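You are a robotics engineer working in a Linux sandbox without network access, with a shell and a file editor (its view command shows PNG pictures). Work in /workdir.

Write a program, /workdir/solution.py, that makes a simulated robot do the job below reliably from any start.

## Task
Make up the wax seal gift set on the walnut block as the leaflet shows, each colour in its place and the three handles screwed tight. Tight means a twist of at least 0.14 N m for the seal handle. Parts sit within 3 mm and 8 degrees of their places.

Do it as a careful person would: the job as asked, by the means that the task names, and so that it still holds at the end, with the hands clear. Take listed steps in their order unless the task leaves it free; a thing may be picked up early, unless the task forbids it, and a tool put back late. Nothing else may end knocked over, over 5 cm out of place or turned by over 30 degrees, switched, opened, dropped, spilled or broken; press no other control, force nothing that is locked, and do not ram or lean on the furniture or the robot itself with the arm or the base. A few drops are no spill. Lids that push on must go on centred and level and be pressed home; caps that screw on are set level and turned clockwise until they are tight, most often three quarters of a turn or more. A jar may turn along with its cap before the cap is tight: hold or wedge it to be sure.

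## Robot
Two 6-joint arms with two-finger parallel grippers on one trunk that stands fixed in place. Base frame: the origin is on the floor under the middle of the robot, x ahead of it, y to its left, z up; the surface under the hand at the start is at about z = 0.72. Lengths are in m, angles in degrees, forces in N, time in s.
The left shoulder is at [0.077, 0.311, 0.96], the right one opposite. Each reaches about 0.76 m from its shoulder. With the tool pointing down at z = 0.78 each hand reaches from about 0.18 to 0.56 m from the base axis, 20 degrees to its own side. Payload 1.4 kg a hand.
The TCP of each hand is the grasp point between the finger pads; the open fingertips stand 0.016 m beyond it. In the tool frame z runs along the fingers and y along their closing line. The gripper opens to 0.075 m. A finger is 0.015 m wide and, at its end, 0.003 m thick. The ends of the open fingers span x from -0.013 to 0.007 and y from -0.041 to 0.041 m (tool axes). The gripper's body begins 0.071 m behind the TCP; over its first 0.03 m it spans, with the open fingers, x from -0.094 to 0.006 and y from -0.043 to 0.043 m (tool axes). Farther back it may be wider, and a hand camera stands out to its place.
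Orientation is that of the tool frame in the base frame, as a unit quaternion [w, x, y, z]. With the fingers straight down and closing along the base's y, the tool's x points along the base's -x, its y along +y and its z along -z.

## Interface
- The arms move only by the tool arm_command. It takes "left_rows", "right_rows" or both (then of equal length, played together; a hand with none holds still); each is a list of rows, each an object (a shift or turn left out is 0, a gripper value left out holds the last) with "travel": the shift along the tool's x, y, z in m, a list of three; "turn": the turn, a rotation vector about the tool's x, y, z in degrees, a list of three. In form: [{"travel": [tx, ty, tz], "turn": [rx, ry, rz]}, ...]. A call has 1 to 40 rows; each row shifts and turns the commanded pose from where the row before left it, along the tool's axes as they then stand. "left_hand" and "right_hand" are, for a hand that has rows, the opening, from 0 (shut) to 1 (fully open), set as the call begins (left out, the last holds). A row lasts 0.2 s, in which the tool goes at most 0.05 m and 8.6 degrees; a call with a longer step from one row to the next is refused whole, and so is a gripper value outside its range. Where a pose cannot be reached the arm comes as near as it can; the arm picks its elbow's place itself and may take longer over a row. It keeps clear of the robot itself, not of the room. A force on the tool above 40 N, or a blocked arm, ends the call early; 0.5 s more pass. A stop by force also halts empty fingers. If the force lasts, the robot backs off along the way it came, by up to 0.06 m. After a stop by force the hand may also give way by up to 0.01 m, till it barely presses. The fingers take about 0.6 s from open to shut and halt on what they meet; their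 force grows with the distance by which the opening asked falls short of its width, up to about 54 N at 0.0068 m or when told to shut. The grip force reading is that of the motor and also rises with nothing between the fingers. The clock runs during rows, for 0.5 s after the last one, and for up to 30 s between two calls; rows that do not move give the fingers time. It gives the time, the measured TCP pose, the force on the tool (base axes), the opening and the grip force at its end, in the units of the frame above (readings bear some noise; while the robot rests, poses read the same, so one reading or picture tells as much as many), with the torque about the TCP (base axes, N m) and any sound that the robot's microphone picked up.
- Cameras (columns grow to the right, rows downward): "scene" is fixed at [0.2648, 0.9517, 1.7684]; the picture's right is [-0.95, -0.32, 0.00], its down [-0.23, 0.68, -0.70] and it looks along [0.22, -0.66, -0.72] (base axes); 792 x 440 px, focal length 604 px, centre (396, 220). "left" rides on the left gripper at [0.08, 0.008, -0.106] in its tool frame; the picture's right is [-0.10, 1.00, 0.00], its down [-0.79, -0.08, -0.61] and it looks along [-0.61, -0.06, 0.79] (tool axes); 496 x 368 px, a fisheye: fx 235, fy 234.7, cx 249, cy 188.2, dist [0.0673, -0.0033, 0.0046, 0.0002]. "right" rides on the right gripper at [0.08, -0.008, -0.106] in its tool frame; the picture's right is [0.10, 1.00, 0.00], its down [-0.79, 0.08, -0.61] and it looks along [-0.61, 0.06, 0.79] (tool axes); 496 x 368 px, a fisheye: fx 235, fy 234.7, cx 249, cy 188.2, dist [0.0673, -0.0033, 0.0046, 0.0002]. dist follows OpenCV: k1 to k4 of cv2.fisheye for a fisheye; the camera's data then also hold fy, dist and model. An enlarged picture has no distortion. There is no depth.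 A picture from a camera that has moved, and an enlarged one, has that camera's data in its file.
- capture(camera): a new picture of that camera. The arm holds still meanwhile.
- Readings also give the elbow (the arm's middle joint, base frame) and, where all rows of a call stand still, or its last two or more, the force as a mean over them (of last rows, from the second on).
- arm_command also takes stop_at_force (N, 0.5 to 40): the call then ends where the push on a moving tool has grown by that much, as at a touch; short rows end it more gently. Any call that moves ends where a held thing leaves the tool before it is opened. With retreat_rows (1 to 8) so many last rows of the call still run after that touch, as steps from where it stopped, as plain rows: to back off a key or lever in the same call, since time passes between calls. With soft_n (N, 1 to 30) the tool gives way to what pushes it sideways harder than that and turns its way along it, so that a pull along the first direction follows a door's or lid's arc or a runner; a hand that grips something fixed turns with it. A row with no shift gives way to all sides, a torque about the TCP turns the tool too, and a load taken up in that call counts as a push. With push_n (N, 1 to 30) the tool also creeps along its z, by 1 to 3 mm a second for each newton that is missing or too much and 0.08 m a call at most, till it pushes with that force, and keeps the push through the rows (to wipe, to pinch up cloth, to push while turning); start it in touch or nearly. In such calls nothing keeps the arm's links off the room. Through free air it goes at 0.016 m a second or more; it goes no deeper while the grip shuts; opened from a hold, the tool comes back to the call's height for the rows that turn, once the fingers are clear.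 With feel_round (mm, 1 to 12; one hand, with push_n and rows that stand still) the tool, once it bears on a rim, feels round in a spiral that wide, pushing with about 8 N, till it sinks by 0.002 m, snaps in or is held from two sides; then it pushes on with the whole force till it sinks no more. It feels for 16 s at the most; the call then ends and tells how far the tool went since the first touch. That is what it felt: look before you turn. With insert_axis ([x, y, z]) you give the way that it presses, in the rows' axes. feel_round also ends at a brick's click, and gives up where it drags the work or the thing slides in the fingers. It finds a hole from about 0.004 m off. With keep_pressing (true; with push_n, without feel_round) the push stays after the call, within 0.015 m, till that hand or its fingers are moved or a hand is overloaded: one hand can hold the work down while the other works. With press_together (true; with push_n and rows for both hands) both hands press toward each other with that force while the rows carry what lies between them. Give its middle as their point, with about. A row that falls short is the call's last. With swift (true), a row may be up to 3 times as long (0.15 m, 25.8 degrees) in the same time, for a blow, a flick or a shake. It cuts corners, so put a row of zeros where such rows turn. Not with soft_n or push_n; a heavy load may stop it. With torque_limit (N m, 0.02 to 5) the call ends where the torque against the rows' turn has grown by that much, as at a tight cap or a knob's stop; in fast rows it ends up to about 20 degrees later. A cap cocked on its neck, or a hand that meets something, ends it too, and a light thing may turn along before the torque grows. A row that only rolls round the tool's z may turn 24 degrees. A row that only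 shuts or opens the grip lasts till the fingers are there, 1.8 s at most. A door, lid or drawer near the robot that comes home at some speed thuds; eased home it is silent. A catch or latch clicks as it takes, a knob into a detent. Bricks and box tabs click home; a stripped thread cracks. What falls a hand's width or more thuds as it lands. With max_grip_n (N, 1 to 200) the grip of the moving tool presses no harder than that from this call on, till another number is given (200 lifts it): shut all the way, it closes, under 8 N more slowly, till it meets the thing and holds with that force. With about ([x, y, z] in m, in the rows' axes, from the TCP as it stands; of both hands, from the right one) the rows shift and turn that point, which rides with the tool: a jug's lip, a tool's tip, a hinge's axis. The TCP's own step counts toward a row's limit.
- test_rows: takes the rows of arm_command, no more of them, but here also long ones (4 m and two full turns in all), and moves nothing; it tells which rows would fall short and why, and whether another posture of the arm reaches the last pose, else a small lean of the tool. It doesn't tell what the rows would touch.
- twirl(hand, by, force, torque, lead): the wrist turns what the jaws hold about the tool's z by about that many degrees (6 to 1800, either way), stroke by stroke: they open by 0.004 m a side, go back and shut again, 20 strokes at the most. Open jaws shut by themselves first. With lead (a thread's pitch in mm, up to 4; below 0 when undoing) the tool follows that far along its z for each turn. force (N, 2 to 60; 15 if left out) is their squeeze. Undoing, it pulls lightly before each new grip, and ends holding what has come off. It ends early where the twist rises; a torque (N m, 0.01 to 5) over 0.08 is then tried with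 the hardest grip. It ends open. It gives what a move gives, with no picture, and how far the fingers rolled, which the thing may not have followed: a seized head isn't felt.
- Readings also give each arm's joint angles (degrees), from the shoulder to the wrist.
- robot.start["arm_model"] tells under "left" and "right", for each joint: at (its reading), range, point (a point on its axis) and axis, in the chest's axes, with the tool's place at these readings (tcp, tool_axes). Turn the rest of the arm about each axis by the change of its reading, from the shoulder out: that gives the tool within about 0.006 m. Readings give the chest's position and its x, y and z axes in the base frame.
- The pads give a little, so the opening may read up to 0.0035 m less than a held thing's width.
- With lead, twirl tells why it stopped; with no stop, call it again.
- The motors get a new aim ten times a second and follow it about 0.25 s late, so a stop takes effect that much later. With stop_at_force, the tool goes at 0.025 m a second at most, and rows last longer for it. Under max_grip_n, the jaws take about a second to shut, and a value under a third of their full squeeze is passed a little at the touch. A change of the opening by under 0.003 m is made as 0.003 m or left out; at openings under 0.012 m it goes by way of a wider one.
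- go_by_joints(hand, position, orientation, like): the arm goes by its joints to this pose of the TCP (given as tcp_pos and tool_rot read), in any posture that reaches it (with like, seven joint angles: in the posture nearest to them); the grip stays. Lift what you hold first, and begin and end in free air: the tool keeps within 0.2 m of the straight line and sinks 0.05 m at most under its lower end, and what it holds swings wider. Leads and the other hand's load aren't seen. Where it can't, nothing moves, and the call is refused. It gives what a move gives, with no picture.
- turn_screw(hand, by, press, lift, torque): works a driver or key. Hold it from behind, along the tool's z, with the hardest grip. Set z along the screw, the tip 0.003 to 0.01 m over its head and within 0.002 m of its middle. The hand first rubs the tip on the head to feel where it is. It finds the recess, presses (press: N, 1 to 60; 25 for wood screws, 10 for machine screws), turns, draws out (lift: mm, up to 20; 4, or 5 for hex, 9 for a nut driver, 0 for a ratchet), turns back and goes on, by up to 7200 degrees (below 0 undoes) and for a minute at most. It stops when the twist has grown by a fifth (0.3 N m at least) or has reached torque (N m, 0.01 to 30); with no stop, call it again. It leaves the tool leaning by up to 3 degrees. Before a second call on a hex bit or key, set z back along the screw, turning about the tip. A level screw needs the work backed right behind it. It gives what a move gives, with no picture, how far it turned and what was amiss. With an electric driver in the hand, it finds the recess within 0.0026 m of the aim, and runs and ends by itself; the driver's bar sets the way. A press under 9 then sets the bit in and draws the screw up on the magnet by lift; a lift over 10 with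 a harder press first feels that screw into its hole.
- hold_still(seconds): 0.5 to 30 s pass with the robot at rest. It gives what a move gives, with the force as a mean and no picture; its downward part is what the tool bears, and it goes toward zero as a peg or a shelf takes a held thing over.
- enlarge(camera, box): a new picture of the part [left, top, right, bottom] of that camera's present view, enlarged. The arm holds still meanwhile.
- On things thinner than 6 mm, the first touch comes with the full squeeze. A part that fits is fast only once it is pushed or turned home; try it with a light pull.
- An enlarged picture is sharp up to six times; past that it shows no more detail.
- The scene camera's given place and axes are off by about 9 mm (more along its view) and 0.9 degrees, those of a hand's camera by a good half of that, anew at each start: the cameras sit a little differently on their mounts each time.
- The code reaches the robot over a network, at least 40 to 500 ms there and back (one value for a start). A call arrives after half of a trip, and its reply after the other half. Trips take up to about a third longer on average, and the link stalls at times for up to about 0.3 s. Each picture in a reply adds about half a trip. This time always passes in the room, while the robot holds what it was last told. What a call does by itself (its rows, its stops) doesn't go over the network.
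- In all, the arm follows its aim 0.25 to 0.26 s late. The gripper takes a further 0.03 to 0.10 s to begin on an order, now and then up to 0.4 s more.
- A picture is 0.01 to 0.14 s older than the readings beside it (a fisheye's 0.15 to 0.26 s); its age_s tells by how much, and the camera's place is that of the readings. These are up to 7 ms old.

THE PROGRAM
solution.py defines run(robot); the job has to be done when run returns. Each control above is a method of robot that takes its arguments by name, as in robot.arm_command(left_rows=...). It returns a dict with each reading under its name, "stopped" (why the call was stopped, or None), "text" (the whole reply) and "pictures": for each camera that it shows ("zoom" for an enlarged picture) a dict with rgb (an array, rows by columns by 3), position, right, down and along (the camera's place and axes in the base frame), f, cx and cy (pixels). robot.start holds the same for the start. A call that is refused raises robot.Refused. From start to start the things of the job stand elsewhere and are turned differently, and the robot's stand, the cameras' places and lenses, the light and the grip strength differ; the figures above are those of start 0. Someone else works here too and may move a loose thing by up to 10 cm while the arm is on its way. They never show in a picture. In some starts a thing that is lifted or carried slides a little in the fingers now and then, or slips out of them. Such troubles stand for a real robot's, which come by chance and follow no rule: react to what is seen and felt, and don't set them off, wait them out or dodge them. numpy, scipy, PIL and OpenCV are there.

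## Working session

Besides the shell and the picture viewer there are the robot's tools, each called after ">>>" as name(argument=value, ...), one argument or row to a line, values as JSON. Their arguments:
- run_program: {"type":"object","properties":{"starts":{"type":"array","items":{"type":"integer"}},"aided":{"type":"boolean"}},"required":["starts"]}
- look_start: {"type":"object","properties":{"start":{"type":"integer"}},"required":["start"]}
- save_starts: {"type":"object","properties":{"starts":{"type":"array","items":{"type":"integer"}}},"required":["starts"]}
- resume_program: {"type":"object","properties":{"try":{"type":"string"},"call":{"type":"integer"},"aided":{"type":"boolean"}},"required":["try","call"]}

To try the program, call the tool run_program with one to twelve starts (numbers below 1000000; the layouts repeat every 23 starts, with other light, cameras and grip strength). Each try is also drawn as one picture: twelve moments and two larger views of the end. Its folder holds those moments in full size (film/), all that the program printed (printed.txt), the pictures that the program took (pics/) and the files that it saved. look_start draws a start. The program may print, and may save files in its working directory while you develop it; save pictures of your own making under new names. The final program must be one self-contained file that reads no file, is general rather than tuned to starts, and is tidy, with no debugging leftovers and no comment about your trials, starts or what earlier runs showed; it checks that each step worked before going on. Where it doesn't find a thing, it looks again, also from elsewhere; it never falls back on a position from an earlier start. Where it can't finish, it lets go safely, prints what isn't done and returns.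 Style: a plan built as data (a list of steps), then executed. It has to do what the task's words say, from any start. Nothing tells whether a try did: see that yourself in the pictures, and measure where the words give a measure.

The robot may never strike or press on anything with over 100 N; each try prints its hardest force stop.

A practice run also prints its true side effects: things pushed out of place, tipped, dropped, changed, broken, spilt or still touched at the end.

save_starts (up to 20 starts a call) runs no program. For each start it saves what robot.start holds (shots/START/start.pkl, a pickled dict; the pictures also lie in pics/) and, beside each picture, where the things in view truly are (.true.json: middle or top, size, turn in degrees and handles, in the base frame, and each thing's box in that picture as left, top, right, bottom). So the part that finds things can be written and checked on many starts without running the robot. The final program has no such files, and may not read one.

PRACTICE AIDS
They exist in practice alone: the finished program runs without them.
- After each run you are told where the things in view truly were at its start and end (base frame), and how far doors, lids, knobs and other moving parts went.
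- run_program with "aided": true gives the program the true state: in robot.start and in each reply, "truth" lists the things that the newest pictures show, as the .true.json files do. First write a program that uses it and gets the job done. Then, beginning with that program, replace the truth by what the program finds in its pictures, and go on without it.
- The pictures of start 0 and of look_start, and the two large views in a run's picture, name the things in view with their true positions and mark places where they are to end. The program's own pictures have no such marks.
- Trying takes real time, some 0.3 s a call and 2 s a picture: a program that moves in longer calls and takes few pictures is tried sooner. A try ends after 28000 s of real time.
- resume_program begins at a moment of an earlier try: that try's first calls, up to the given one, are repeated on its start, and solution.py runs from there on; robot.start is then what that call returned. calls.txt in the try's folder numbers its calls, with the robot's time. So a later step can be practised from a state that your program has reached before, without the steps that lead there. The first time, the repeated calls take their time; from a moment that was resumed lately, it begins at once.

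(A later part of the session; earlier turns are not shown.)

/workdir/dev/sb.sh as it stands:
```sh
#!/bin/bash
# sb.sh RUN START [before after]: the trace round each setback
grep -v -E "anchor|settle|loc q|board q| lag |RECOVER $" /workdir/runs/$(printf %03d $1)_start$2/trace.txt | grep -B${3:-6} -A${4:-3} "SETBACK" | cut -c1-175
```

```bash
cd /workdir/dev; cat things.py job.py
```

```text
# ---------------------------------------------------------------- the kit
# Sizes are in mm. Places are given in the block's frame: from the middle of its top, x from the lettering to
# the far edge, z up.

TABLE, POCKET_DEPTH = -28 * MM, 6.8 * MM
POCKETS = {
    "slot 1": ((0, 105), lambda e: rectangle(91.7 + 2 * e, 14.2 + 2 * e)),
    "slot 2": ((0, 75), lambda e: rectangle(91.7 + 2 * e, 14.2 + 2 * e)),
    "slot 3": ((0, 45), lambda e: rectangle(91.7 + 2 * e, 14.2 + 2 * e)),
    "slot 4": ((0, 15), lambda e: rectangle(91.7 + 2 * e, 14.2 + 2 * e)),
    "round pocket": ((-36, -98), lambda e: polygon(16, 19.8 + e)),
    "triangular pocket": ((-32, -40), lambda e: polygon(3, 10.5 + e, 180)),
    "hexagonal pocket": ((36, -100), lambda e: polygon(6, 14 + e)),
    "square pocket": ((36, -40), lambda e: polygon(4, 12.5 + e)),
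}
BOARD, PEG_STRIP = box((-120, -370, -28), (120, 370, -19), 1), box((20, -355, -19), (70, -175, -13), 0.6)
FRAME, BLOCK = box((-89.8, -144.8, -19), (89.8, 144.8, -10.3)), box((-75, -130, -10), (75, 130, 0))
PEGS = [prism(polygon(8, 3) + (45, y), -13, -4) for y in (-200, -265, -330)]


class Fixture(Shape):
    """The block in its frame on the board. Of the pockets, the rims show and a part of the pale floors.

    These floors count as its outlines; without pockets, the cork board's own outline does."""

    def __init__(self, pockets):
        super().__init__(BOARD, PEG_STRIP, FRAME, BLOCK, *PEGS)
        self.feet = [ring(rectangle(151.5, 261.5), -10.3) * MM, ring(rectangle(178, 287.5), -19) * MM]
        self.rings = [[ring(outline(e) + middle, z) * MM for e, z in ((0, -6.6), (0, -1), (0.75, 0))]
                      for middle, outline in pockets]

    def edges(self, eye, gap):
        def sides(loop):
            return unit(np.roll(loop, -1, 0) - loop)

        def depth_inside(points, loop):
            seen = eye + (points - eye) * (loop[0, 2] - eye[2]) / (points[:, 2:] - eye[2])
            return ((seen[:, None] - loop) * np.cross(Z, sides(loop))).sum(-1).min(1)

        points, along, outline = super().edges(eye, gap)
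        found = [(points, along, outline & (not self.rings))]
        for loop in self.feet:
            points, i = spread(loop, np.roll(loop, -1, 0), 3 * gap)
            keep = RAISED.entry(eye, points) > 0.99
            found.append((points[keep], sides(loop)[i][keep], np.zeros(keep.sum(), bool)))
        for loops in self.rings:
            for loop in loops:
                points, i = spread(loop, np.roll(loop, -1, 0), gap)
                inside = [depth_inside(points, other) for other in loops if other is not loop]
                pale = np.min(inside, 0) > 0
                keep = pale | ((loop is loops[2]) & (inside[0] < -3 * MM))
                found.append((points[keep], -sides(loop)[i][keep], pale[keep]))
        return [np.concatenate(x) for x in zip(*found)]


class Relief:
    """The heights of what is on the table, on a grid of millimetres."""
    HALF = np.array([420, 640])

    def __init__(self, things=(), heights=None):
        self.heights = np.full(2 * self.HALF, TABLE, np.float32) if heights is None else heights.copy()
        for shape, T in things:
            for solid in shape.solids:
                corners = self.cells(apply(T, solid.corners))
                i, j = np.mgrid[tuple(slice(c.min(), c.max() + 1) for c in corners)]
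                planes = solid.planes @ inv(T)
                side = (np.dstack([i, j]) - self.HALF) * MM @ planes[:, :2].T + planes[:, 3]
                level = -side / np.where(abs(planes[:, 2]) < 1e-6, 1e-6, planes[:, 2])
                top, bottom = level[..., planes[:, 2] > -1e-6].min(-1), level[..., planes[:, 2] <= -1e-6].max(-1)
                self.heights[i, j] = np.maximum(self.heights[i, j], np.where(top > bottom, top, TABLE))

    def cells(self, points):
        return tuple(np.clip(np.rint(points[..., k] / MM).astype(int) + n, 0, 2 * n - 1) for k, n in enumerate(self.HALF))

    def pocketed(self):
        heights = self.heights.copy()
        for middle, outline in POCKETS.values():
            cv2.fillConvexPoly(heights, np.int32(np.rint(outline(0) + middle + self.HALF))[:, ::-1], -POCKET_DEPTH)
        return Relief(heights=heights)

    def widened(self, mm):
        return Relief(heights=(cv2.dilate if mm > 0 else cv2.erode)(self.heights, np.ones((2 * abs(mm) + 1,) * 2)))

    def gap(self, points):
        return points[..., 2] - self.heights[self.cells(points)]

    def landings(self, points, direction, ahead):
        """The distances ahead at which points that go in a direction touch down."""
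        down = self.gap(points + ahead[:, None, None] * direction).min(1) <= 0
        return ahead[1:][down[1:] & ~down[:-1]]


FIXTURE, BARE, RAISED, HERE = Fixture(POCKETS.values()), Fixture([]), Shape(BOARD, FRAME, BLOCK), np.eye(4)
FLOORS = Shape(*[prism(outline(-1) + middle, -4, -3) for middle, outline in POCKETS.values()])
GROUND = Relief([(FIXTURE, HERE)])
SURFACE = GROUND.pocketed()
FOOTING = SURFACE.widened(-4)


def tilted(tilt, headings):
    return [(turn(Z * heading) @ turn(Y * tilt))[:3, 2] for heading in headings]


def spins(count, axis=Z, about=(0, 0, 0)):
    return np.array([turn(axis * 360 * i / count, about) for i in range(count)])


# Where a part may be pinched. The place is a frame on the part with the pads closing along y and the tool coming
# down z, leaning by one of the angles. The fingertips go this deep below it; None puts the pads' middle on it.
# The pads may also meet the part askew by one of the skews; it then rolls into line with them.
Pinch = namedtuple("Pinch", "place width gap angles depth skews cost")


class Form:
    """A kind of part. rests and leanings are its directions that point up when it lies level or against something,
    turns are those that leave it as it was, slides those that leave most of its edges in line, and from its tips
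    it falls back by itself when it is let go. views tells how ill it is judged, by the sight's angle to the vertical.
    Along scooping, in mm, a slanting fingertip goes toward it on the ground. Pressed on a rim, it skids away from
    the wrist, which gives way."""
    tips, slides, stable, play, scooping, skid = [], [], 1, 2.5 * MM, [-2], 0
    views = [0, 25, 66, 81], [1.5, 0, 0, 2.5]

    def lean(self, T):
        return min(angle(T[2, :3], up) for up in self.rests)

    def usual(self, T):
        return np.interp(T[2, :3] @ self.rests[0], [-0.9, -0.1, 1], [0.55, 0.88, 1])

    def is_unclear(self, T, sight):
        """Whether a view hardly shows which way round the part lies."""
        return False

    def as_felt(self, hold, width):
        """The hold that agrees with the width between the fingers."""
        return hold

    def apart(self, A, B):
        """The angle between two poses."""
        traces = (A[:3, :3].T @ B[:3, :3] * self.turns[:, :3, :3]).sum((1, 2))
        return np.degrees(np.arccos(np.clip((traces.max() - 1) / 2, -1, 1)))


class Stick(Form):
    shape = skin = Shape(prism(rectangle(90, 13), 0, 15, rounding=1.4))
    rests, leanings, yaw_step, guesses = [Z, Y], [unit(Z + Y), unit(Z - Y)], 6, 4
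    turns = (spins(2)[:, None] @ spins(2, X, shape.middle)).reshape(-1, 4, 4)
    tips, stable, squeeze = [30 * X, -30 * X], 2, 20
    slides = [shift(11 * MM * X), shift(-11 * MM * X)]
    views = [0, 25, 54, 63, 81], [1.5, 0, 0, 1.5, 3.5]
    pinches = [Pinch(shift([x * MM, 0, 7.5 * MM]) @ turn(X * roll) @ shift(Z * height / 2 * MM), width, 7,
                     range(-45, 61, 15), depth, skews, abs(x) / 50 + cost)
               for x in (-24, 0, 24) for roll, width, height, depth, skews, cost in (
                   (0, 13, 15, 7, [12], 0), (0, 13, 15, 4.5, [12], 1.25), (0, 13, 15, 11, [24, 33], 3),
                   (90, 15, 13, 6, [12], 0.5), (90, 15, 13, 3.5, [12], 1.75), (90, 15, 13, 8.5, [24, 33], 3))]

    def as_felt(self, hold, width):
        return hold if (abs(hold[1, 1]) > 0.7) == (width < 14 * MM) else turn(X * 90, self.shape.middle) @ hold


class TeaLight(Form):
    shape, skin = Shape(lathe((0, 18.55), (15.8, 18.55))), Shape(lathe((15.3, 18.55), (15.8, 18.55)))
    rests, leanings, yaw_step, guesses = [Z], tilted(22, [0]), 45, 5
    turns, squeeze = spins(36), 10
    pinches = [Pinch(shift(16 * MM * Z), 38, 8, range(-30, 51, 10), 8, [], 0)]


class Die(Form):
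    yaw_step, guesses, squeeze, skid = 12, 10, 40, 2.5 * MM
    stable, tips = 2, [30 * X, -30 * X, 30 * Y, -30 * Y]

    def __init__(self, sides, inner, phase=0):
        stud = lathe((16, 3.95), (23.5, 3.95), (25, 2.95), sides=20)
        self.shape = self.skin = Shape(prism(polygon(sides, inner, phase), 0, 16, rounding=0.3), stud)
        headings = np.linspace(0, 360 / sides, 12 // sides, endpoint=False)
        self.rests = [Z] + tilted(90, [phase + 180])
        self.leanings = tilted(21, headings) + tilted(42, headings) + tilted(150, headings[::2])
        self.turns = spins(sides)
        by_stud = [Pinch(shift(25 * MM * Z) @ turn(Z * spin), 7.9, 4.5, range(-60, 101, 10), 8, [], 0)
                   for spin in range(0, 360 // sides, 15)]
        edge = turn(Z * (phase + 180)) @ shift(np.array([inner * (2 if sides == 3 else 1), 0, 8]) * MM) @ turn(Y * 90)
        by_faces = [Pinch(edge @ turn(Z * spin), 16, 6, range(-45, 46, 15), 13 if sides == 3 else 6.5, [12, 24], 1)
                    for spin in (90, -90)]
        by_sides = [Pinch(shift(8 * MM * Z) @ turn(X * flip) @ shift(8 * MM * Z) @ turn(Z * (phase + spin)),
                          inner * (3 if sides == 3 else 2), 6, range(-45, 61, 15), 10, [], 2)
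                    for flip in (0, 180) for spin in (90, -90)]
        self.pinches = by_stud + by_faces + by_sides

    def is_unclear(self, T, sight):
        return abs(T[2, 2]) < 0.5 and abs(T[:3, 2] @ sight) > 0.57


class Handle(Form):
    shape = Shape(lathe((0, 7.9), (12, 7.9)), lathe((12, 7.9), (16.5, 9.4), (26, 6.9)),
                  lathe((26, 6.9), (50, 13.45), (66, 13.45), (70, 11.3), (75, 5.9)))
    skin = Shape(*shape.solids[1:])
    rests, leanings, yaw_step, guesses = tilted(83, [0]) + [Z], tilted(105, [0]), 10, 5
    turns, tips, squeeze, play, scooping = spins(60), [18 * Y, -18 * Y], 40, 4 * MM, range(-6, 5, 2)
    views, skid = ([9, 15, 25, 66, 81], [8, 1, 0, 0, 2.5]), 5 * MM
    pinches = [Pinch(shift(58 * MM * Z), 27, 11, [*range(-150, -29, 15), *range(15, 151, 9)], None, [], 0)]
    pinches += [Pinch(shift(55 * MM * Z) @ turn(Y * 90) @ turn(Z * spin), 27, 6, range(-45, 46, 9), depth, [], cost)
                for depth, cost in ((6, 3), (1, 4.5), (-2, 7)) for spin in (0, 180)]


Part = namedtuple("Part", "name colour form")
STICK, HANDLE = Stick(), Handle()
PARTS = {part.name: part for part in [
    Part("red stick", "red", STICK), Part("green stick", "green", STICK),
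    Part("blue stick", "blue", STICK), Part("purple stick", "purple", STICK),
    Part("tea light", "white", TeaLight()),
    Part("pink handle", "pink", HANDLE), Part("teal handle", "teal", HANDLE), Part("yellow handle", "gold", HANDLE),
    Part("triangular die", "gold", Die(3, 10, 180)), Part("square die", "gold", Die(4, 12)),
    Part("hexagonal die", "gold", Die(6, 13.5)),
]}


# ---------------------------------------------------------------- the job

Step = namedtuple("Step", "aim action arguments", defaults=[()])

STICKS = {"red stick": "slot 1", "green stick": "slot 2", "blue stick": "slot 3", "purple stick": "slot 4"}
LIGHT = {"tea light": "round pocket"}
DIES = {f"{shape} die": f"{shape} pocket" for shape in ("square", "hexagonal", "triangular")}
SEALS = {"teal handle": "square die", "pink handle": "hexagonal die", "yellow handle": "triangular die"}

PLAN = [
    Step("the block found", Bench.find_block),
    Step("the table looked over", Bench.survey),
    *[Step(f"the {name} in {slot}", Bench.lay, (name, slot)) for name, slot in STICKS.items()],
    Step("the sticks checked", Bench.check, (*STICKS,)),
    *[Step(f"the {name} in the {pocket}", Bench.lay, (name, pocket)) for name, pocket in {**LIGHT, **DIES}.items()],
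    Step("the tea light and the dies checked", Bench.check, (*LIGHT, *DIES)),
    Step("the handles within easy reach", Bench.gather),
    *[Step(f"the {name} tight on the {die}", Bench.screw_on, (name, die)) for name, die in SEALS.items()],
    Step("the whole set checked", Bench.check, (*PARTS,)),
]
ROUNDS = (8, 12)


def attempt(bench, step):
    try:
        step.action(bench, *step.arguments)
        return True
    except Exception as trouble:
        print(f"Setback on the way to {step.aim}: {trouble}")
        with suppress(Exception):
            bench.recover()
        return False


def run(robot):
    """Always does the first step that is still open; a part that comes loose opens its steps again.

    A step that has failed too often is left for the next round."""
    bench, done, failures = Bench(robot), set(), Counter()
    for limit in ROUNDS:
        while step := next((s for s in (PLAN if PLAN[0] in done else PLAN[:1]) if s not in done and failures[s] < limit), None):
            worked = attempt(bench, step)
            failures[step] += not worked
            done = {s for s in done if bench.upset.isdisjoint(s.arguments)} | ({step} if worked else set())
            bench.upset.clear()
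    for hand in bench.hands:
        with suppress(Setback, robot.Refused):
            if hand.anchors:
                bench.park(hand)
    for step in PLAN:
        if step not in done:
            print(f"Not done: {step.aim}")
```

```bash
cd /workdir/dev; mkdir -p old/v048; cp geo.py vis.py things.py hand.py see.py plan.py work.py job.py old/v048/; cat build.py | head -60; python3 build.py limit=14; grep -n "CERTAIN" *.py | grep -v "^c[0-9]"
```

```text
"""build.py [final | steps=0,1,5 | resume=RUN,START,STEP]"""
import sys,glob,pickle,base64
A=dict(a.split('=') if '=' in a else (a,1) for a in sys.argv[1:])
s=''.join(open(f'/workdir/dev/{f}.py').read() for f in 'geo vis things hand see plan work job'.split())
if 'final' not in A:
    R=''
    if 'resume' in A:
        run,start,step=map(int,A['resume'].split(',')); d=glob.glob(f'/workdir/runs/{run:03d}_start{start}')[0]
        m=[m for m in pickle.load(open(d+'/log.pkl','rb'))['marks'] if m['step']==step][0]; R=base64.b64encode(pickle.dumps(m)).decode(); print(d.split('/')[-1],'call',m['call'])
    s+='\nLIMIT=%s'%A.get('limit',4)+'\nRESUME=%r\nSTEPS=%r\n'%(R,[int(x) for x in A['steps'].split(',')] if 'steps' in A else None)+open('/workdir/dev/tr.py').read()
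if 'exp' in A: s+=open('/workdir/dev/%s.py'%A['exp']).read()
open('/workdir/solution.py','w').write(s); compile(s,'s','exec')
see.py:5:NEAREST, CLOSE, LIKELY, CERTAIN = 0.02, 0.3, 0.25, 0.45
work.py:134:            s.score = s.score if s.score > CERTAIN else min(s.score, LIKELY)
```

>>> run_program(
  starts=[228,230,231,232,233,234,235,236,237,238],
  aided=true,
)

```text
start 228: the program ran to its end; ended at 1513 s after 889 calls; force stops 1, the hardest at 76 N; side effects: none; picture: runs/048_start228/film.png
truly, at the start (base frame, m): square seal die middle [0.379, -0.146, 0.736], turned -85.0 degrees; hexagonal seal die middle [0.645, -0.264, 0.738], turned -84.0 degrees; triangular seal die middle [0.509, -0.373, 0.741], turned 92.0 degrees; sealing wax stick middle [0.377, 0.215, 0.734], turned 123.0 degrees; sealing wax stick middle [0.418, 0.313, 0.727], turned 89.0 degrees; sealing wax stick middle [0.549, 0.169, 0.736], turned 7.0 degrees; sealing wax stick middle [0.384, -0.054, 0.734], turned -25.0 degrees; tea light middle [0.38, 0.026, 0.733], turned -3.0 degrees; seal handle middle [0.336, -0.343, 0.732], turned -10.0 degrees; seal handle middle [0.531, -0.251, 0.744], turned -119.0 degrees; seal handle middle [0.632, -0.118, 0.743], turned -54.0 degrees; walnut gift block middle [0.515, -0.075, 0.738], turned -90.0 degrees; seal set kit board middle [0.515, -0.075, 0.732], turned -90.0 degrees
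truly, at the end (base frame, m): square seal die middle [0.552, -0.114, 0.753], turned 177.0 degrees; hexagonal seal die middle [0.552, -0.174, 0.753], turned 145.0 degrees; triangular seal die middle [0.481, -0.118, 0.753], turned 148.0 degrees; sealing wax stick middle [0.516, 0.031, 0.748], turned 90.0 degrees; sealing wax stick middle [0.516, 0.001, 0.748], turned 90.0 degrees; sealing wax stick middle [0.517, -0.029, 0.748], turned 90.0 degrees; sealing wax stick middle [0.517, -0.058, 0.748], turned -90.0 degrees; tea light middle [0.48, -0.171, 0.749], turned -67.0 degrees; seal handle middle [0.552, -0.114, 0.795], turned -179.0 degrees; seal handle middle [0.552, -0.174, 0.795], turned -146.0 degrees; seal handle middle [0.484, -0.114, 0.795], turned -85.0 degrees; round stamp middle [0.46, -0.77, 0.736], turned -90.0 degrees; folded blue t-shirt middle [0.29, -0.847, 0.751], turned -89.0 degrees
truly, parts that move: embossing roller carrier plate slides from 0 (shut) to 250 (open) mm: 0 at the start, 0 to 0 on the way, 0 at the end
Setback on the way to the square die in the square pocket: the right arm was stopped: stopped in row 5 (right hand): the force on the tool passed its limit at 76 N (the readings are from after the stop); the commanded pose is now the measured one

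start 230: the program ran to its end; ended at 1683 s after 955 calls; force stops 0; side effects: none; picture: runs/048_start230/film.png
truly, at the start (base frame, m): square seal die middle [0.613, -0.254, 0.741], turned 72.0 degrees; hexagonal seal die middle [0.413, -0.155, 0.741], turned 159.0 degrees; triangular seal die middle [0.627, -0.07, 0.741], turned -99.0 degrees; sealing wax stick middle [0.577, 0.241, 0.736], turned 92.0 degrees; sealing wax stick middle [0.608, 0.33, 0.736], turned 32.0 degrees; sealing wax stick middle [0.516, 0.423, 0.726], turned -143.0 degrees; sealing wax stick middle [0.456, 0.225, 0.736], turned -112.0 degrees; tea light middle [0.399, 0.154, 0.737], turned -70.0 degrees; seal handle middle [0.459, -0.295, 0.741], turned -10.0 degrees; seal handle middle [0.646, -0.311, 0.736], turned 4.0 degrees; seal handle middle [0.503, -0.213, 0.743], turned -177.0 degrees; folded blue t-shirt middle [0.29, -0.747, 0.751], turned -89.0 degrees; round stamp middle [0.46, -0.67, 0.736], turned -90.0 degrees; folded blue t-shirt middle [0.294, -0.754, 0.73], turned -91.0 degrees; walnut gift block middle [0.515, 0.025, 0.738], turned -90.0 degrees; seal set kit board middle [0.515, 0.025, 0.732], turned -90.0 degrees
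truly, at the end (base frame, m): square seal die middle [0.552, -0.016, 0.753], turned 87.0 degrees; hexagonal seal die middle [0.552, -0.076, 0.753], turned 85.0 degrees; triangular seal die middle [0.489, -0.016, 0.753], turned -92.0 degrees; sealing wax stick middle [0.517, 0.129, 0.748], turned 90.0 degrees; sealing wax stick middle [0.517, 0.099, 0.748], turned 90.0 degrees; sealing wax stick middle [0.517, 0.069, 0.748], turned -90.0 degrees; sealing wax stick middle [0.517, 0.039, 0.748], turned -90.0 degrees; tea light middle [0.481, -0.074, 0.749], turned -60.0 degrees; seal handle middle [0.552, -0.016, 0.795], turned 164.0 degrees; seal handle middle [0.552, -0.076, 0.795], turned -148.0 degrees; seal handle middle [0.484, -0.016, 0.795], turned 169.0 degrees; round stamp middle [0.46, -0.67, 0.736], turned -90.0 degrees; folded blue t-shirt middle [0.29, -0.747, 0.751], turned -89.0 degrees; folded blue t-shirt middle [0.294, -0.754, 0.73], turned -91.0 degrees

start 231: the program ran to its end; ended at 1468 s after 848 calls; force stops 0; side effects: none; picture: runs/048_start231/film.png
truly, at the start (base frame, m): square seal die middle [0.631, -0.363, 0.732], turned 136.0 degrees; hexagonal seal die middle [0.61, -0.279, 0.741], turned 50.0 degrees; triangular seal die middle [0.489, -0.151, 0.741], turned 179.0 degrees; sealing wax stick middle [0.498, 0.31, 0.736], turned -87.0 degrees; sealing wax stick middle [0.562, 0.378, 0.736], turned -173.0 degrees; sealing wax stick middle [0.442, 0.223, 0.736], turned -170.0 degrees; sealing wax stick middle [0.378, 0.399, 0.727], turned -4.0 degrees; tea light middle [0.546, 0.237, 0.737], turned 45.0 degrees; seal handle middle [0.389, -0.137, 0.738], turned 148.0 degrees; seal handle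 middle [0.377, -0.281, 0.734], turned -155.0 degrees; seal handle middle [0.499, -0.348, 0.738], turned -130.0 degrees; folded blue t-shirt middle [0.29, -0.747, 0.751], turned -89.0 degrees; round stamp middle [0.46, -0.67, 0.736], turned -90.0 degrees; folded blue t-shirt middle [0.294, -0.754, 0.73], turned -91.0 degrees
truly, at the end (base frame, m): square seal die middle [0.553, -0.014, 0.753], turned 177.0 degrees; hexagonal seal die middle [0.553, -0.074, 0.753], turned 86.0 degrees; triangular seal die middle [0.49, -0.014, 0.753], turned -92.0 degrees; sealing wax stick middle [0.517, 0.131, 0.748], turned -90.0 degrees; sealing wax stick middle [0.518, 0.101, 0.748], turned 90.0 degrees; sealing wax stick middle [0.517, 0.071, 0.748], turned -90.0 degrees; sealing wax stick middle [0.517, 0.042, 0.748], turned -90.0 degrees; tea light middle [0.48, -0.073, 0.749], turned 2.0 degrees; seal handle middle [0.553, -0.014, 0.795], turned -139.0 degrees; seal handle middle [0.553, -0.074, 0.795], turned -123.0 degrees; seal handle middle [0.485, -0.014, 0.795], turned -105.0 degrees; round stamp middle [0.46, -0.67, 0.736], turned -90.0 degrees; folded blue t-shirt middle [0.29, -0.747, 0.751], turned -89.0 degrees; folded blue t-shirt middle [0.294, -0.754, 0.73], turned -91.0 degrees
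truly, parts that move: embossing roller carrier plate slides from 0 (shut) to 250 (open) mm: 0 at the start, 0 to 0 on the way, 0 at the end
Setback on the way to the purple stick in slot 4: the fingers have missed the purple stick

start 232: the program ran to its end; ended at 1830 s after 890 calls; force stops 0; side effects: none; picture: runs/048_start232/film.png
truly, at the start (base frame, m): square seal die middle [0.562, -0.317, 0.732], turned 47.0 degrees; hexagonal seal die middle [0.378, 0.039, 0.732], turned 120.0 degrees; triangular seal die middle [0.404, -0.108, 0.741], turned -34.0 degrees; sealing wax stick middle [0.571, 0.436, 0.736], turned -179.0 degrees; sealing wax stick middle [0.522, 0.311, 0.736], turned -4.0 degrees; sealing wax stick middle [0.633, 0.368, 0.736], turned 178.0 degrees; sealing wax stick middle [0.595, 0.267, 0.736], turned 59.0 degrees; tea light middle [0.453, 0.321, 0.737], turned 14.0 degrees; seal handle middle [0.662, -0.19, 0.735], turned 126.0 degrees; seal handle middle [0.648, -0.296, 0.738], turned -75.0 degrees; seal handle middle [0.441, -0.217, 0.741], turned -113.0 degrees; folded blue t-shirt middle [0.29, -0.697, 0.751], turned -89.0 degrees; folded blue t-shirt middle [0.294, -0.704, 0.73], turned -91.0 degrees; round stamp middle [0.46, -0.62, 0.736], turned -90.0 degrees
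truly, at the end (base frame, m): square seal die middle [0.553, 0.035, 0.753], turned 87.0 degrees; hexagonal seal die middle [0.553, -0.025, 0.753], turned 85.0 degrees; triangular seal die middle [0.49, 0.035, 0.753], turned -92.0 degrees; sealing wax stick middle [0.517, 0.18, 0.748], turned 90.0 degrees; sealing wax stick middle [0.518, 0.15, 0.748], turned -90.0 degrees; sealing wax stick middle [0.516, 0.12, 0.748], turned 91.0 degrees; sealing wax stick middle [0.518, 0.091, 0.748], turned 90.0 degrees; tea light middle [0.48, -0.023, 0.749], turned -125.0 degrees; seal handle middle [0.553, 0.035, 0.795], turned 102.0 degrees; seal handle middle [0.553, -0.025, 0.795], turned -88.0 degrees; seal handle middle [0.485, 0.035, 0.795], turned -74.0 degrees; round stamp middle [0.46, -0.62, 0.736], turned -90.0 degrees; folded blue t-shirt middle [0.29, -0.697, 0.751], turned -89.0 degrees; folded blue t-shirt middle [0.294, -0.704, 0.73], turned -91.0 degrees
Setback on the way to the teal handle tight on the square die: the teal handle has slipped

start 233: the program ran to its end; ended at 1913 s after 998 calls; force stops 0; side effects: none; picture: runs/048_start233/film.png
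truly, at the start (base frame, m): square seal die middle [0.618, -0.188, 0.741], turned -130.0 degrees; hexagonal seal die middle [0.601, -0.094, 0.741], turned 22.0 degrees; triangular seal die middle [0.368, -0.106, 0.727], turned 95.0 degrees; sealing wax stick middle [0.469, 0.367, 0.736], turned -108.0 degrees; sealing wax stick middle [0.43, 0.508, 0.734], turned -180.0 degrees; sealing wax stick middle [0.384, 0.171, 0.726], turned 4.0 degrees; sealing wax stick middle [0.583, 0.437, 0.736], turned -166.0 degrees; tea light middle [0.561, 0.337, 0.737], turned 34.0 degrees; seal handle middle [0.394, -0.239, 0.739], turned -143.0 degrees; seal handle middle [0.48, -0.11, 0.741], turned -91.0 degrees; seal handle middle [0.66, 0.041, 0.734], turned -43.0 degrees; walnut gift block middle [0.515, 0.125, 0.738], turned -90.0 degrees; seal set kit board middle [0.515, 0.125, 0.732], turned -90.0 degrees
truly, at the end (base frame, m): square seal die middle [0.553, 0.086, 0.753], turned -93.0 degrees; hexagonal seal die middle [0.553, 0.026, 0.753], turned 85.0 degrees; triangular seal die middle [0.482, 0.082, 0.753], turned 148.0 degrees; sealing wax stick middle [0.517, 0.232, 0.748], turned -90.0 degrees; sealing wax stick middle [0.517, 0.201, 0.748], turned 90.0 degrees; sealing wax stick middle [0.518, 0.171, 0.748], turned 90.0 degrees; sealing wax stick middle [0.518, 0.14, 0.748], turned 90.0 degrees; tea light middle [0.481, 0.028, 0.749], turned -41.0 degrees; seal handle middle [0.553, 0.086, 0.795], turned -129.0 degrees; seal handle middle [0.553, 0.026, 0.795], turned -86.0 degrees; seal handle middle [0.485, 0.086, 0.795], turned -102.0 degrees; folded blue t-shirt middle [0.29, -0.647, 0.751], turned -89.0 degrees; round stamp middle [0.46, -0.57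, 0.736], turned -90.0 degrees; folded blue t-shirt middle [0.294, -0.654, 0.73], turned -91.0 degrees

start 234: the program ran to its end; ended at 1832 s after 945 calls; force stops 0; side effects: none; picture: runs/048_start234/film.png
truly, at the start (base frame, m): square seal die middle [0.482, -0.426, 0.741], turned 67.0 degrees; hexagonal seal die middle [0.446, -0.282, 0.741], turned 125.0 degrees; triangular seal die middle [0.377, -0.157, 0.732], turned 87.0 degrees; sealing wax stick middle [0.371, 0.113, 0.726], turned -5.0 degrees; sealing wax stick middle [0.49, 0.132, 0.736], turned 83.0 degrees; sealing wax stick middle [0.627, 0.231, 0.736], turned -16.0 degrees; sealing wax stick middle [0.427, 0.31, 0.727], turned 95.0 degrees; tea light middle [0.531, 0.318, 0.728], turned -30.0 degrees; seal handle middle [0.663, -0.263, 0.732], turned 16.0 degrees; seal handle middle [0.289, -0.133, 0.732], turned 43.0 degrees; seal handle middle [0.54, -0.317, 0.747], turned -76.0 degrees; walnut gift block middle [0.515, -0.075, 0.738], turned -90.0 degrees; seal set kit board middle [0.515, -0.075, 0.732], turned -90.0 degrees; embossing roller carrier plate middle [0.66, 0.715, 0.865], slid to 0.0 (shut 0.0, open 0.25)
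truly, at the end (base frame, m): square seal die middle [0.552, -0.114, 0.753], turned 87.0 degrees; hexagonal seal die middle [0.552, -0.174, 0.753], turned -155.0 degrees; triangular seal die middle [0.482, -0.11, 0.753], turned 28.0 degrees; sealing wax stick middle [0.516, 0.031, 0.748], turned -90.0 degrees; sealing wax stick middle [0.517, 0.001, 0.748], turned 90.0 degrees; sealing wax stick middle [0.517, -0.029, 0.748], turned -90.0 degrees; sealing wax stick middle [0.517, -0.059, 0.748], turned 90.0 degrees; tea light middle [0.48, -0.172, 0.749], turned 82.0 degrees; seal handle middle [0.552, -0.114, 0.795], turned 118.0 degrees; seal handle middle [0.552, -0.174, 0.795], turned -96.0 degrees; seal handle middle [0.484, -0.114, 0.795], turned 67.0 degrees; round stamp middle [0.46, -0.77, 0.736], turned -90.0 degrees; folded blue t-shirt middle [0.29, -0.847, 0.751], turned -89.0 degrees
truly, parts that move: embossing roller carrier plate slides from 0 (shut) to 250 (open) mm: 0 at the start, 0 to 0 on the way, 0 at the end

start 235: the program ran to its end; ended at 1527 s after 905 calls; force stops 0; side effects: none; picture: runs/048_start235/film.png
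truly, at the start (base frame, m): square seal die middle [0.628, -0.286, 0.741], turned -38.0 degrees; hexagonal seal die middle [0.614, -0.364, 0.741], turned -111.0 degrees; triangular seal die middle [0.509, -0.332, 0.741], turned 164.0 degrees; sealing wax stick middle [0.46, 0.315, 0.727], turned -84.0 degrees; sealing wax stick middle [0.594, 0.301, 0.735], turned -53.0 degrees; sealing wax stick middle [0.426, 0.079, 0.736], turned -87.0 degrees; sealing wax stick middle [0.492, 0.213, 0.736], turned -29.0 degrees; tea light middle [0.376, 0.186, 0.728], turned -57.0 degrees; seal handle middle [0.602, -0.296, 0.741], turned -161.0 degrees; seal handle middle [0.389, -0.306, 0.738], turned 119.0 degrees; seal handle middle [0.464, -0.417, 0.741], turned -104.0 degrees; embossing roller carrier plate middle [0.66, 0.715, 0.865], slid to 0.0 (shut 0.0, open 0.25); folded blue t-shirt middle [0.29, -0.847, 0.751], turned -89.0 degrees; round stamp middle [0.46, -0.77, 0.736], turned -90.0 degrees; folded blue t-shirt middle [0.294, -0.854, 0.73], turned -91.0 degrees
truly, at the end (base frame, m): square seal die middle [0.551, -0.115, 0.753], turned -3.0 degrees; hexagonal seal die middle [0.551, -0.175, 0.753], turned -95.0 degrees; triangular seal die middle [0.488, -0.114, 0.753], turned -92.0 degrees; sealing wax stick middle [0.517, 0.031, 0.748], turned -90.0 degrees; sealing wax stick middle [0.517, 0.0, 0.748], turned -91.0 degrees; sealing wax stick middle [0.516, -0.03, 0.748], turned -90.0 degrees; sealing wax stick middle [0.517, -0.06, 0.748], turned -90.0 degrees; tea light middle [0.479, -0.173, 0.749], turned -73.0 degrees; seal handle middle [0.551, -0.115, 0.795], turned 14.0 degrees; seal handle middle [0.551, -0.175, 0.795], turned -140.0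 degrees; seal handle middle [0.483, -0.114, 0.795], turned -103.0 degrees; round stamp middle [0.46, -0.77, 0.736], turned -90.0 degrees
truly, parts that move: embossing roller carrier plate slides from 0 (shut) to 250 (open) mm: 0 at the start, 0 to 0 on the way, 0 at the end

start 236: the program ran to its end; ended at 2038 s after 935 calls; force stops 0; side effects: none; picture: runs/048_start236/film.png
truly, at the start (base frame, m): square seal die middle [0.513, -0.353, 0.739], turned -141.0 degrees; hexagonal seal die middle [0.596, -0.356, 0.738], turned -116.0 degrees; triangular seal die middle [0.656, -0.207, 0.727], turned -77.0 degrees; sealing wax stick middle [0.625, 0.2, 0.736], turned 172.0 degrees; sealing wax stick middle [0.506, 0.247, 0.736], turned 10.0 degrees; sealing wax stick middle [0.379, 0.382, 0.727], turned 161.0 degrees; sealing wax stick middle [0.563, 0.359, 0.736], turned -124.0 degrees; tea light middle [0.58, 0.215, 0.737], turned 88.0 degrees; seal handle middle [0.394, -0.238, 0.739], turned -115.0 degrees; seal handle middle [0.507, -0.274, 0.741], turned 15.0 degrees; seal handle middle [0.537, -0.174, 0.745], turned -159.0 degrees; folded blue t-shirt middle [0.29, -0.747, 0.751], turned -89.0 degrees; round stamp middle [0.46, -0.67, 0.736], turned -90.0 degrees; folded blue t-shirt middle [0.294, -0.754, 0.73], turned -91.0 degrees
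truly, at the end (base frame, m): square seal die middle [0.551, -0.015, 0.753], turned -3.0 degrees; hexagonal seal die middle [0.551, -0.075, 0.753], turned -35.0 degrees; triangular seal die middle [0.488, -0.014, 0.753], turned -92.0 degrees; sealing wax stick middle [0.517, 0.131, 0.748], turned -90.0 degrees; sealing wax stick middle [0.516, 0.101, 0.748], turned 90.0 degrees; sealing wax stick middle [0.517, 0.07, 0.748], turned 90.0 degrees; sealing wax stick middle [0.515, 0.041, 0.748], turned -90.0 degrees; tea light middle [0.48, -0.072, 0.749], turned 7.0 degrees; seal handle middle [0.551, -0.015, 0.795], turned -148.0 degrees; seal handle middle [0.551, -0.075, 0.795], turned -169.0 degrees; seal handle middle [0.483, -0.014, 0.795], turned -74.0 degrees; round stamp middle [0.46, -0.67, 0.736], turned -90.0 degrees; folded blue t-shirt middle [0.29, -0.747, 0.751], turned -89.0 degrees; folded blue t-shirt middle [0.294, -0.754, 0.73], turned -91.0 degrees

start 237: the program ran to its end; ended at 1829 s after 1013 calls; force stops 0; side effects: none; picture: runs/048_start237/film.png
truly, at the start (base frame, m): square seal die middle [0.388, -0.412, 0.732], turned 141.0 degrees; hexagonal seal die middle [0.514, -0.41, 0.737], turned -96.0 degrees; triangular seal die middle [0.442, -0.383, 0.741], turned 69.0 degrees; sealing wax stick middle [0.436, 0.245, 0.736], turned 50.0 degrees; sealing wax stick middle [0.378, 0.114, 0.726], turned 1.0 degrees; sealing wax stick middle [0.447, 0.354, 0.735], turned 36.0 degrees; sealing wax stick middle [0.396, -0.032, 0.736], turned 150.0 degrees; tea light middle [0.603, 0.331, 0.737], turned 147.0 degrees; seal handle middle [0.638, -0.282, 0.738], turned 88.0 degrees; seal handle middle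 [0.645, -0.118, 0.736], turned 19.0 degrees; seal handle middle [0.561, -0.452, 0.732], turned -160.0 degrees
truly, at the end (base frame, m): square seal die middle [0.552, -0.064, 0.753], turned -93.0 degrees; hexagonal seal die middle [0.552, -0.124, 0.753], turned -35.0 degrees; triangular seal die middle [0.481, -0.068, 0.753], turned 148.0 degrees; sealing wax stick middle [0.516, 0.081, 0.748], turned 90.0 degrees; sealing wax stick middle [0.517, 0.051, 0.748], turned 90.0 degrees; sealing wax stick middle [0.517, 0.021, 0.748], turned 90.0 degrees; sealing wax stick middle [0.516, -0.008, 0.748], turned 90.0 degrees; tea light middle [0.48, -0.123, 0.749], turned 120.0 degrees; seal handle middle [0.552, -0.064, 0.795], turned 58.0 degrees; seal handle middle [0.552, -0.124, 0.795], turned -151.0 degrees; seal handle middle [0.484, -0.064, 0.795], turned -89.0 degrees; round stamp middle [0.46, -0.72, 0.736], turned -90.0 degrees; folded blue t-shirt middle [0.29, -0.797, 0.751], turned -89.0 degrees; folded blue t-shirt middle [0.294, -0.804, 0.73], turned -91.0 degrees
Setback on the way to the teal handle tight on the square die: the teal handle has slipped
Setback on the way to the yellow handle tight on the triangular die: the yellow handle has slipped

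start 238: the program ran to its end; ended at 1731 s after 931 calls; force stops 0; side effects: none; picture: runs/048_start238/film.png
truly, at the start (base frame, m): square seal die middle [0.423, -0.366, 0.732], turned 38.0 degrees; hexagonal seal die middle [0.648, -0.039, 0.737], turned 97.0 degrees; triangular seal die middle [0.628, 0.113, 0.741], turned -83.0 degrees; sealing wax stick middle [0.418, 0.303, 0.736], turned 85.0 degrees; sealing wax stick middle [0.513, 0.272, 0.736], turned -176.0 degrees; sealing wax stick middle [0.5, 0.367, 0.736], turned 134.0 degrees; sealing wax stick middle [0.375, 0.395, 0.727], turned 163.0 degrees; tea light middle [0.604, 0.264, 0.737], turned -147.0 degrees; seal handle middle [0.419, -0.274, 0.741], turned -138.0 degrees; seal handle middle [0.43, -0.22, 0.741], turned -111.0 degrees; seal handle middle [0.529, -0.27, 0.743], turned -154.0 degrees; round stamp middle [0.46, -0.67, 0.736], turned -90.0 degrees; folded blue t-shirt middle [0.29, -0.747, 0.751], turned -89.0 degrees; folded blue t-shirt middle [0.294, -0.754, 0.73], turned -91.0 degrees
truly, at the end (base frame, m): square seal die middle [0.552, -0.014, 0.753], turned 177.0 degrees; hexagonal seal die middle [0.552, -0.074, 0.753], turned 87.0 degrees; triangular seal die middle [0.489, -0.014, 0.753], turned -92.0 degrees; sealing wax stick middle [0.516, 0.131, 0.748], turned 90.0 degrees; sealing wax stick middle [0.516, 0.101, 0.748], turned -90.0 degrees; sealing wax stick middle [0.516, 0.071, 0.748], turned 90.0 degrees; sealing wax stick middle [0.517, 0.041, 0.748], turned 90.0 degrees; tea light middle [0.48, -0.071, 0.749], turned 173.0 degrees; seal handle middle [0.552, -0.014, 0.795], turned -112.0 degrees; seal handle middle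 [0.552, -0.074, 0.795], turned -98.0 degrees; seal handle middle [0.484, -0.014, 0.795], turned -88.0 degrees; round stamp middle [0.46, -0.67, 0.736], turned -90.0 degrees; folded blue t-shirt middle [0.29, -0.747, 0.751], turned -89.0 degrees; folded blue t-shirt middle [0.294, -0.754, 0.73], turned -91.0 degrees
```

```bash
cd /workdir/dev; ./sb.sh 48 228 | cut -c1-260 | head -80
```

```text
239  367   corner 9.0
243  372    fit square die q0.79 at [ 30.6 -40.6   1.1] t0.9 moved [ 0.   1.6 -0.2] [-0.2  0.2  0.4] TRUE[ 1  0 -1] t3
245  380   pressed [4.3 2.8 7.8] [ 1.6 -0.7 -0.2] F [-4.2, -2.6, 6.1] M [0.04, 0.01, -0.02] w6.3
246  380    fit square die q0.80 at [ 39.3 -38.    1.4] t3.4 moved [-2.5 -2.3  0.1] [ 0.4 -0.5 -0.1] TRUE[ 1  0 -2] t1
246  380   corner 9.0
247  383   ! right F [  8.9 -10.1   7.9] stopped in row 5 (right hand): the force on the tool passed its limit at 76 N (the readings are from after the stop); the commanded po
247  383 SETBACK the right arm was stopped: stopped in row 5 (right hand): the force on the tool passed its limit at 76 N (the readings are from after the stop); the commanded
250  388  put False [-169.4 -151.6  -27.5] r[  0.   0. -50.]
253  398    fit square die q0.70 at [-166.8 -157.5   15.6] t20.8 moved [-11.9 -17.6  -8.3] [ 5.1 -3.7 -1.2] TRUE[4 0 1] t33
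257  404   pressed [-3.8  0.3  5.4] [-0.   1.5 -0.2] F [1.0, 0.9, 3.3] M [-0.05, 0.04, -0.02] w6.5
```

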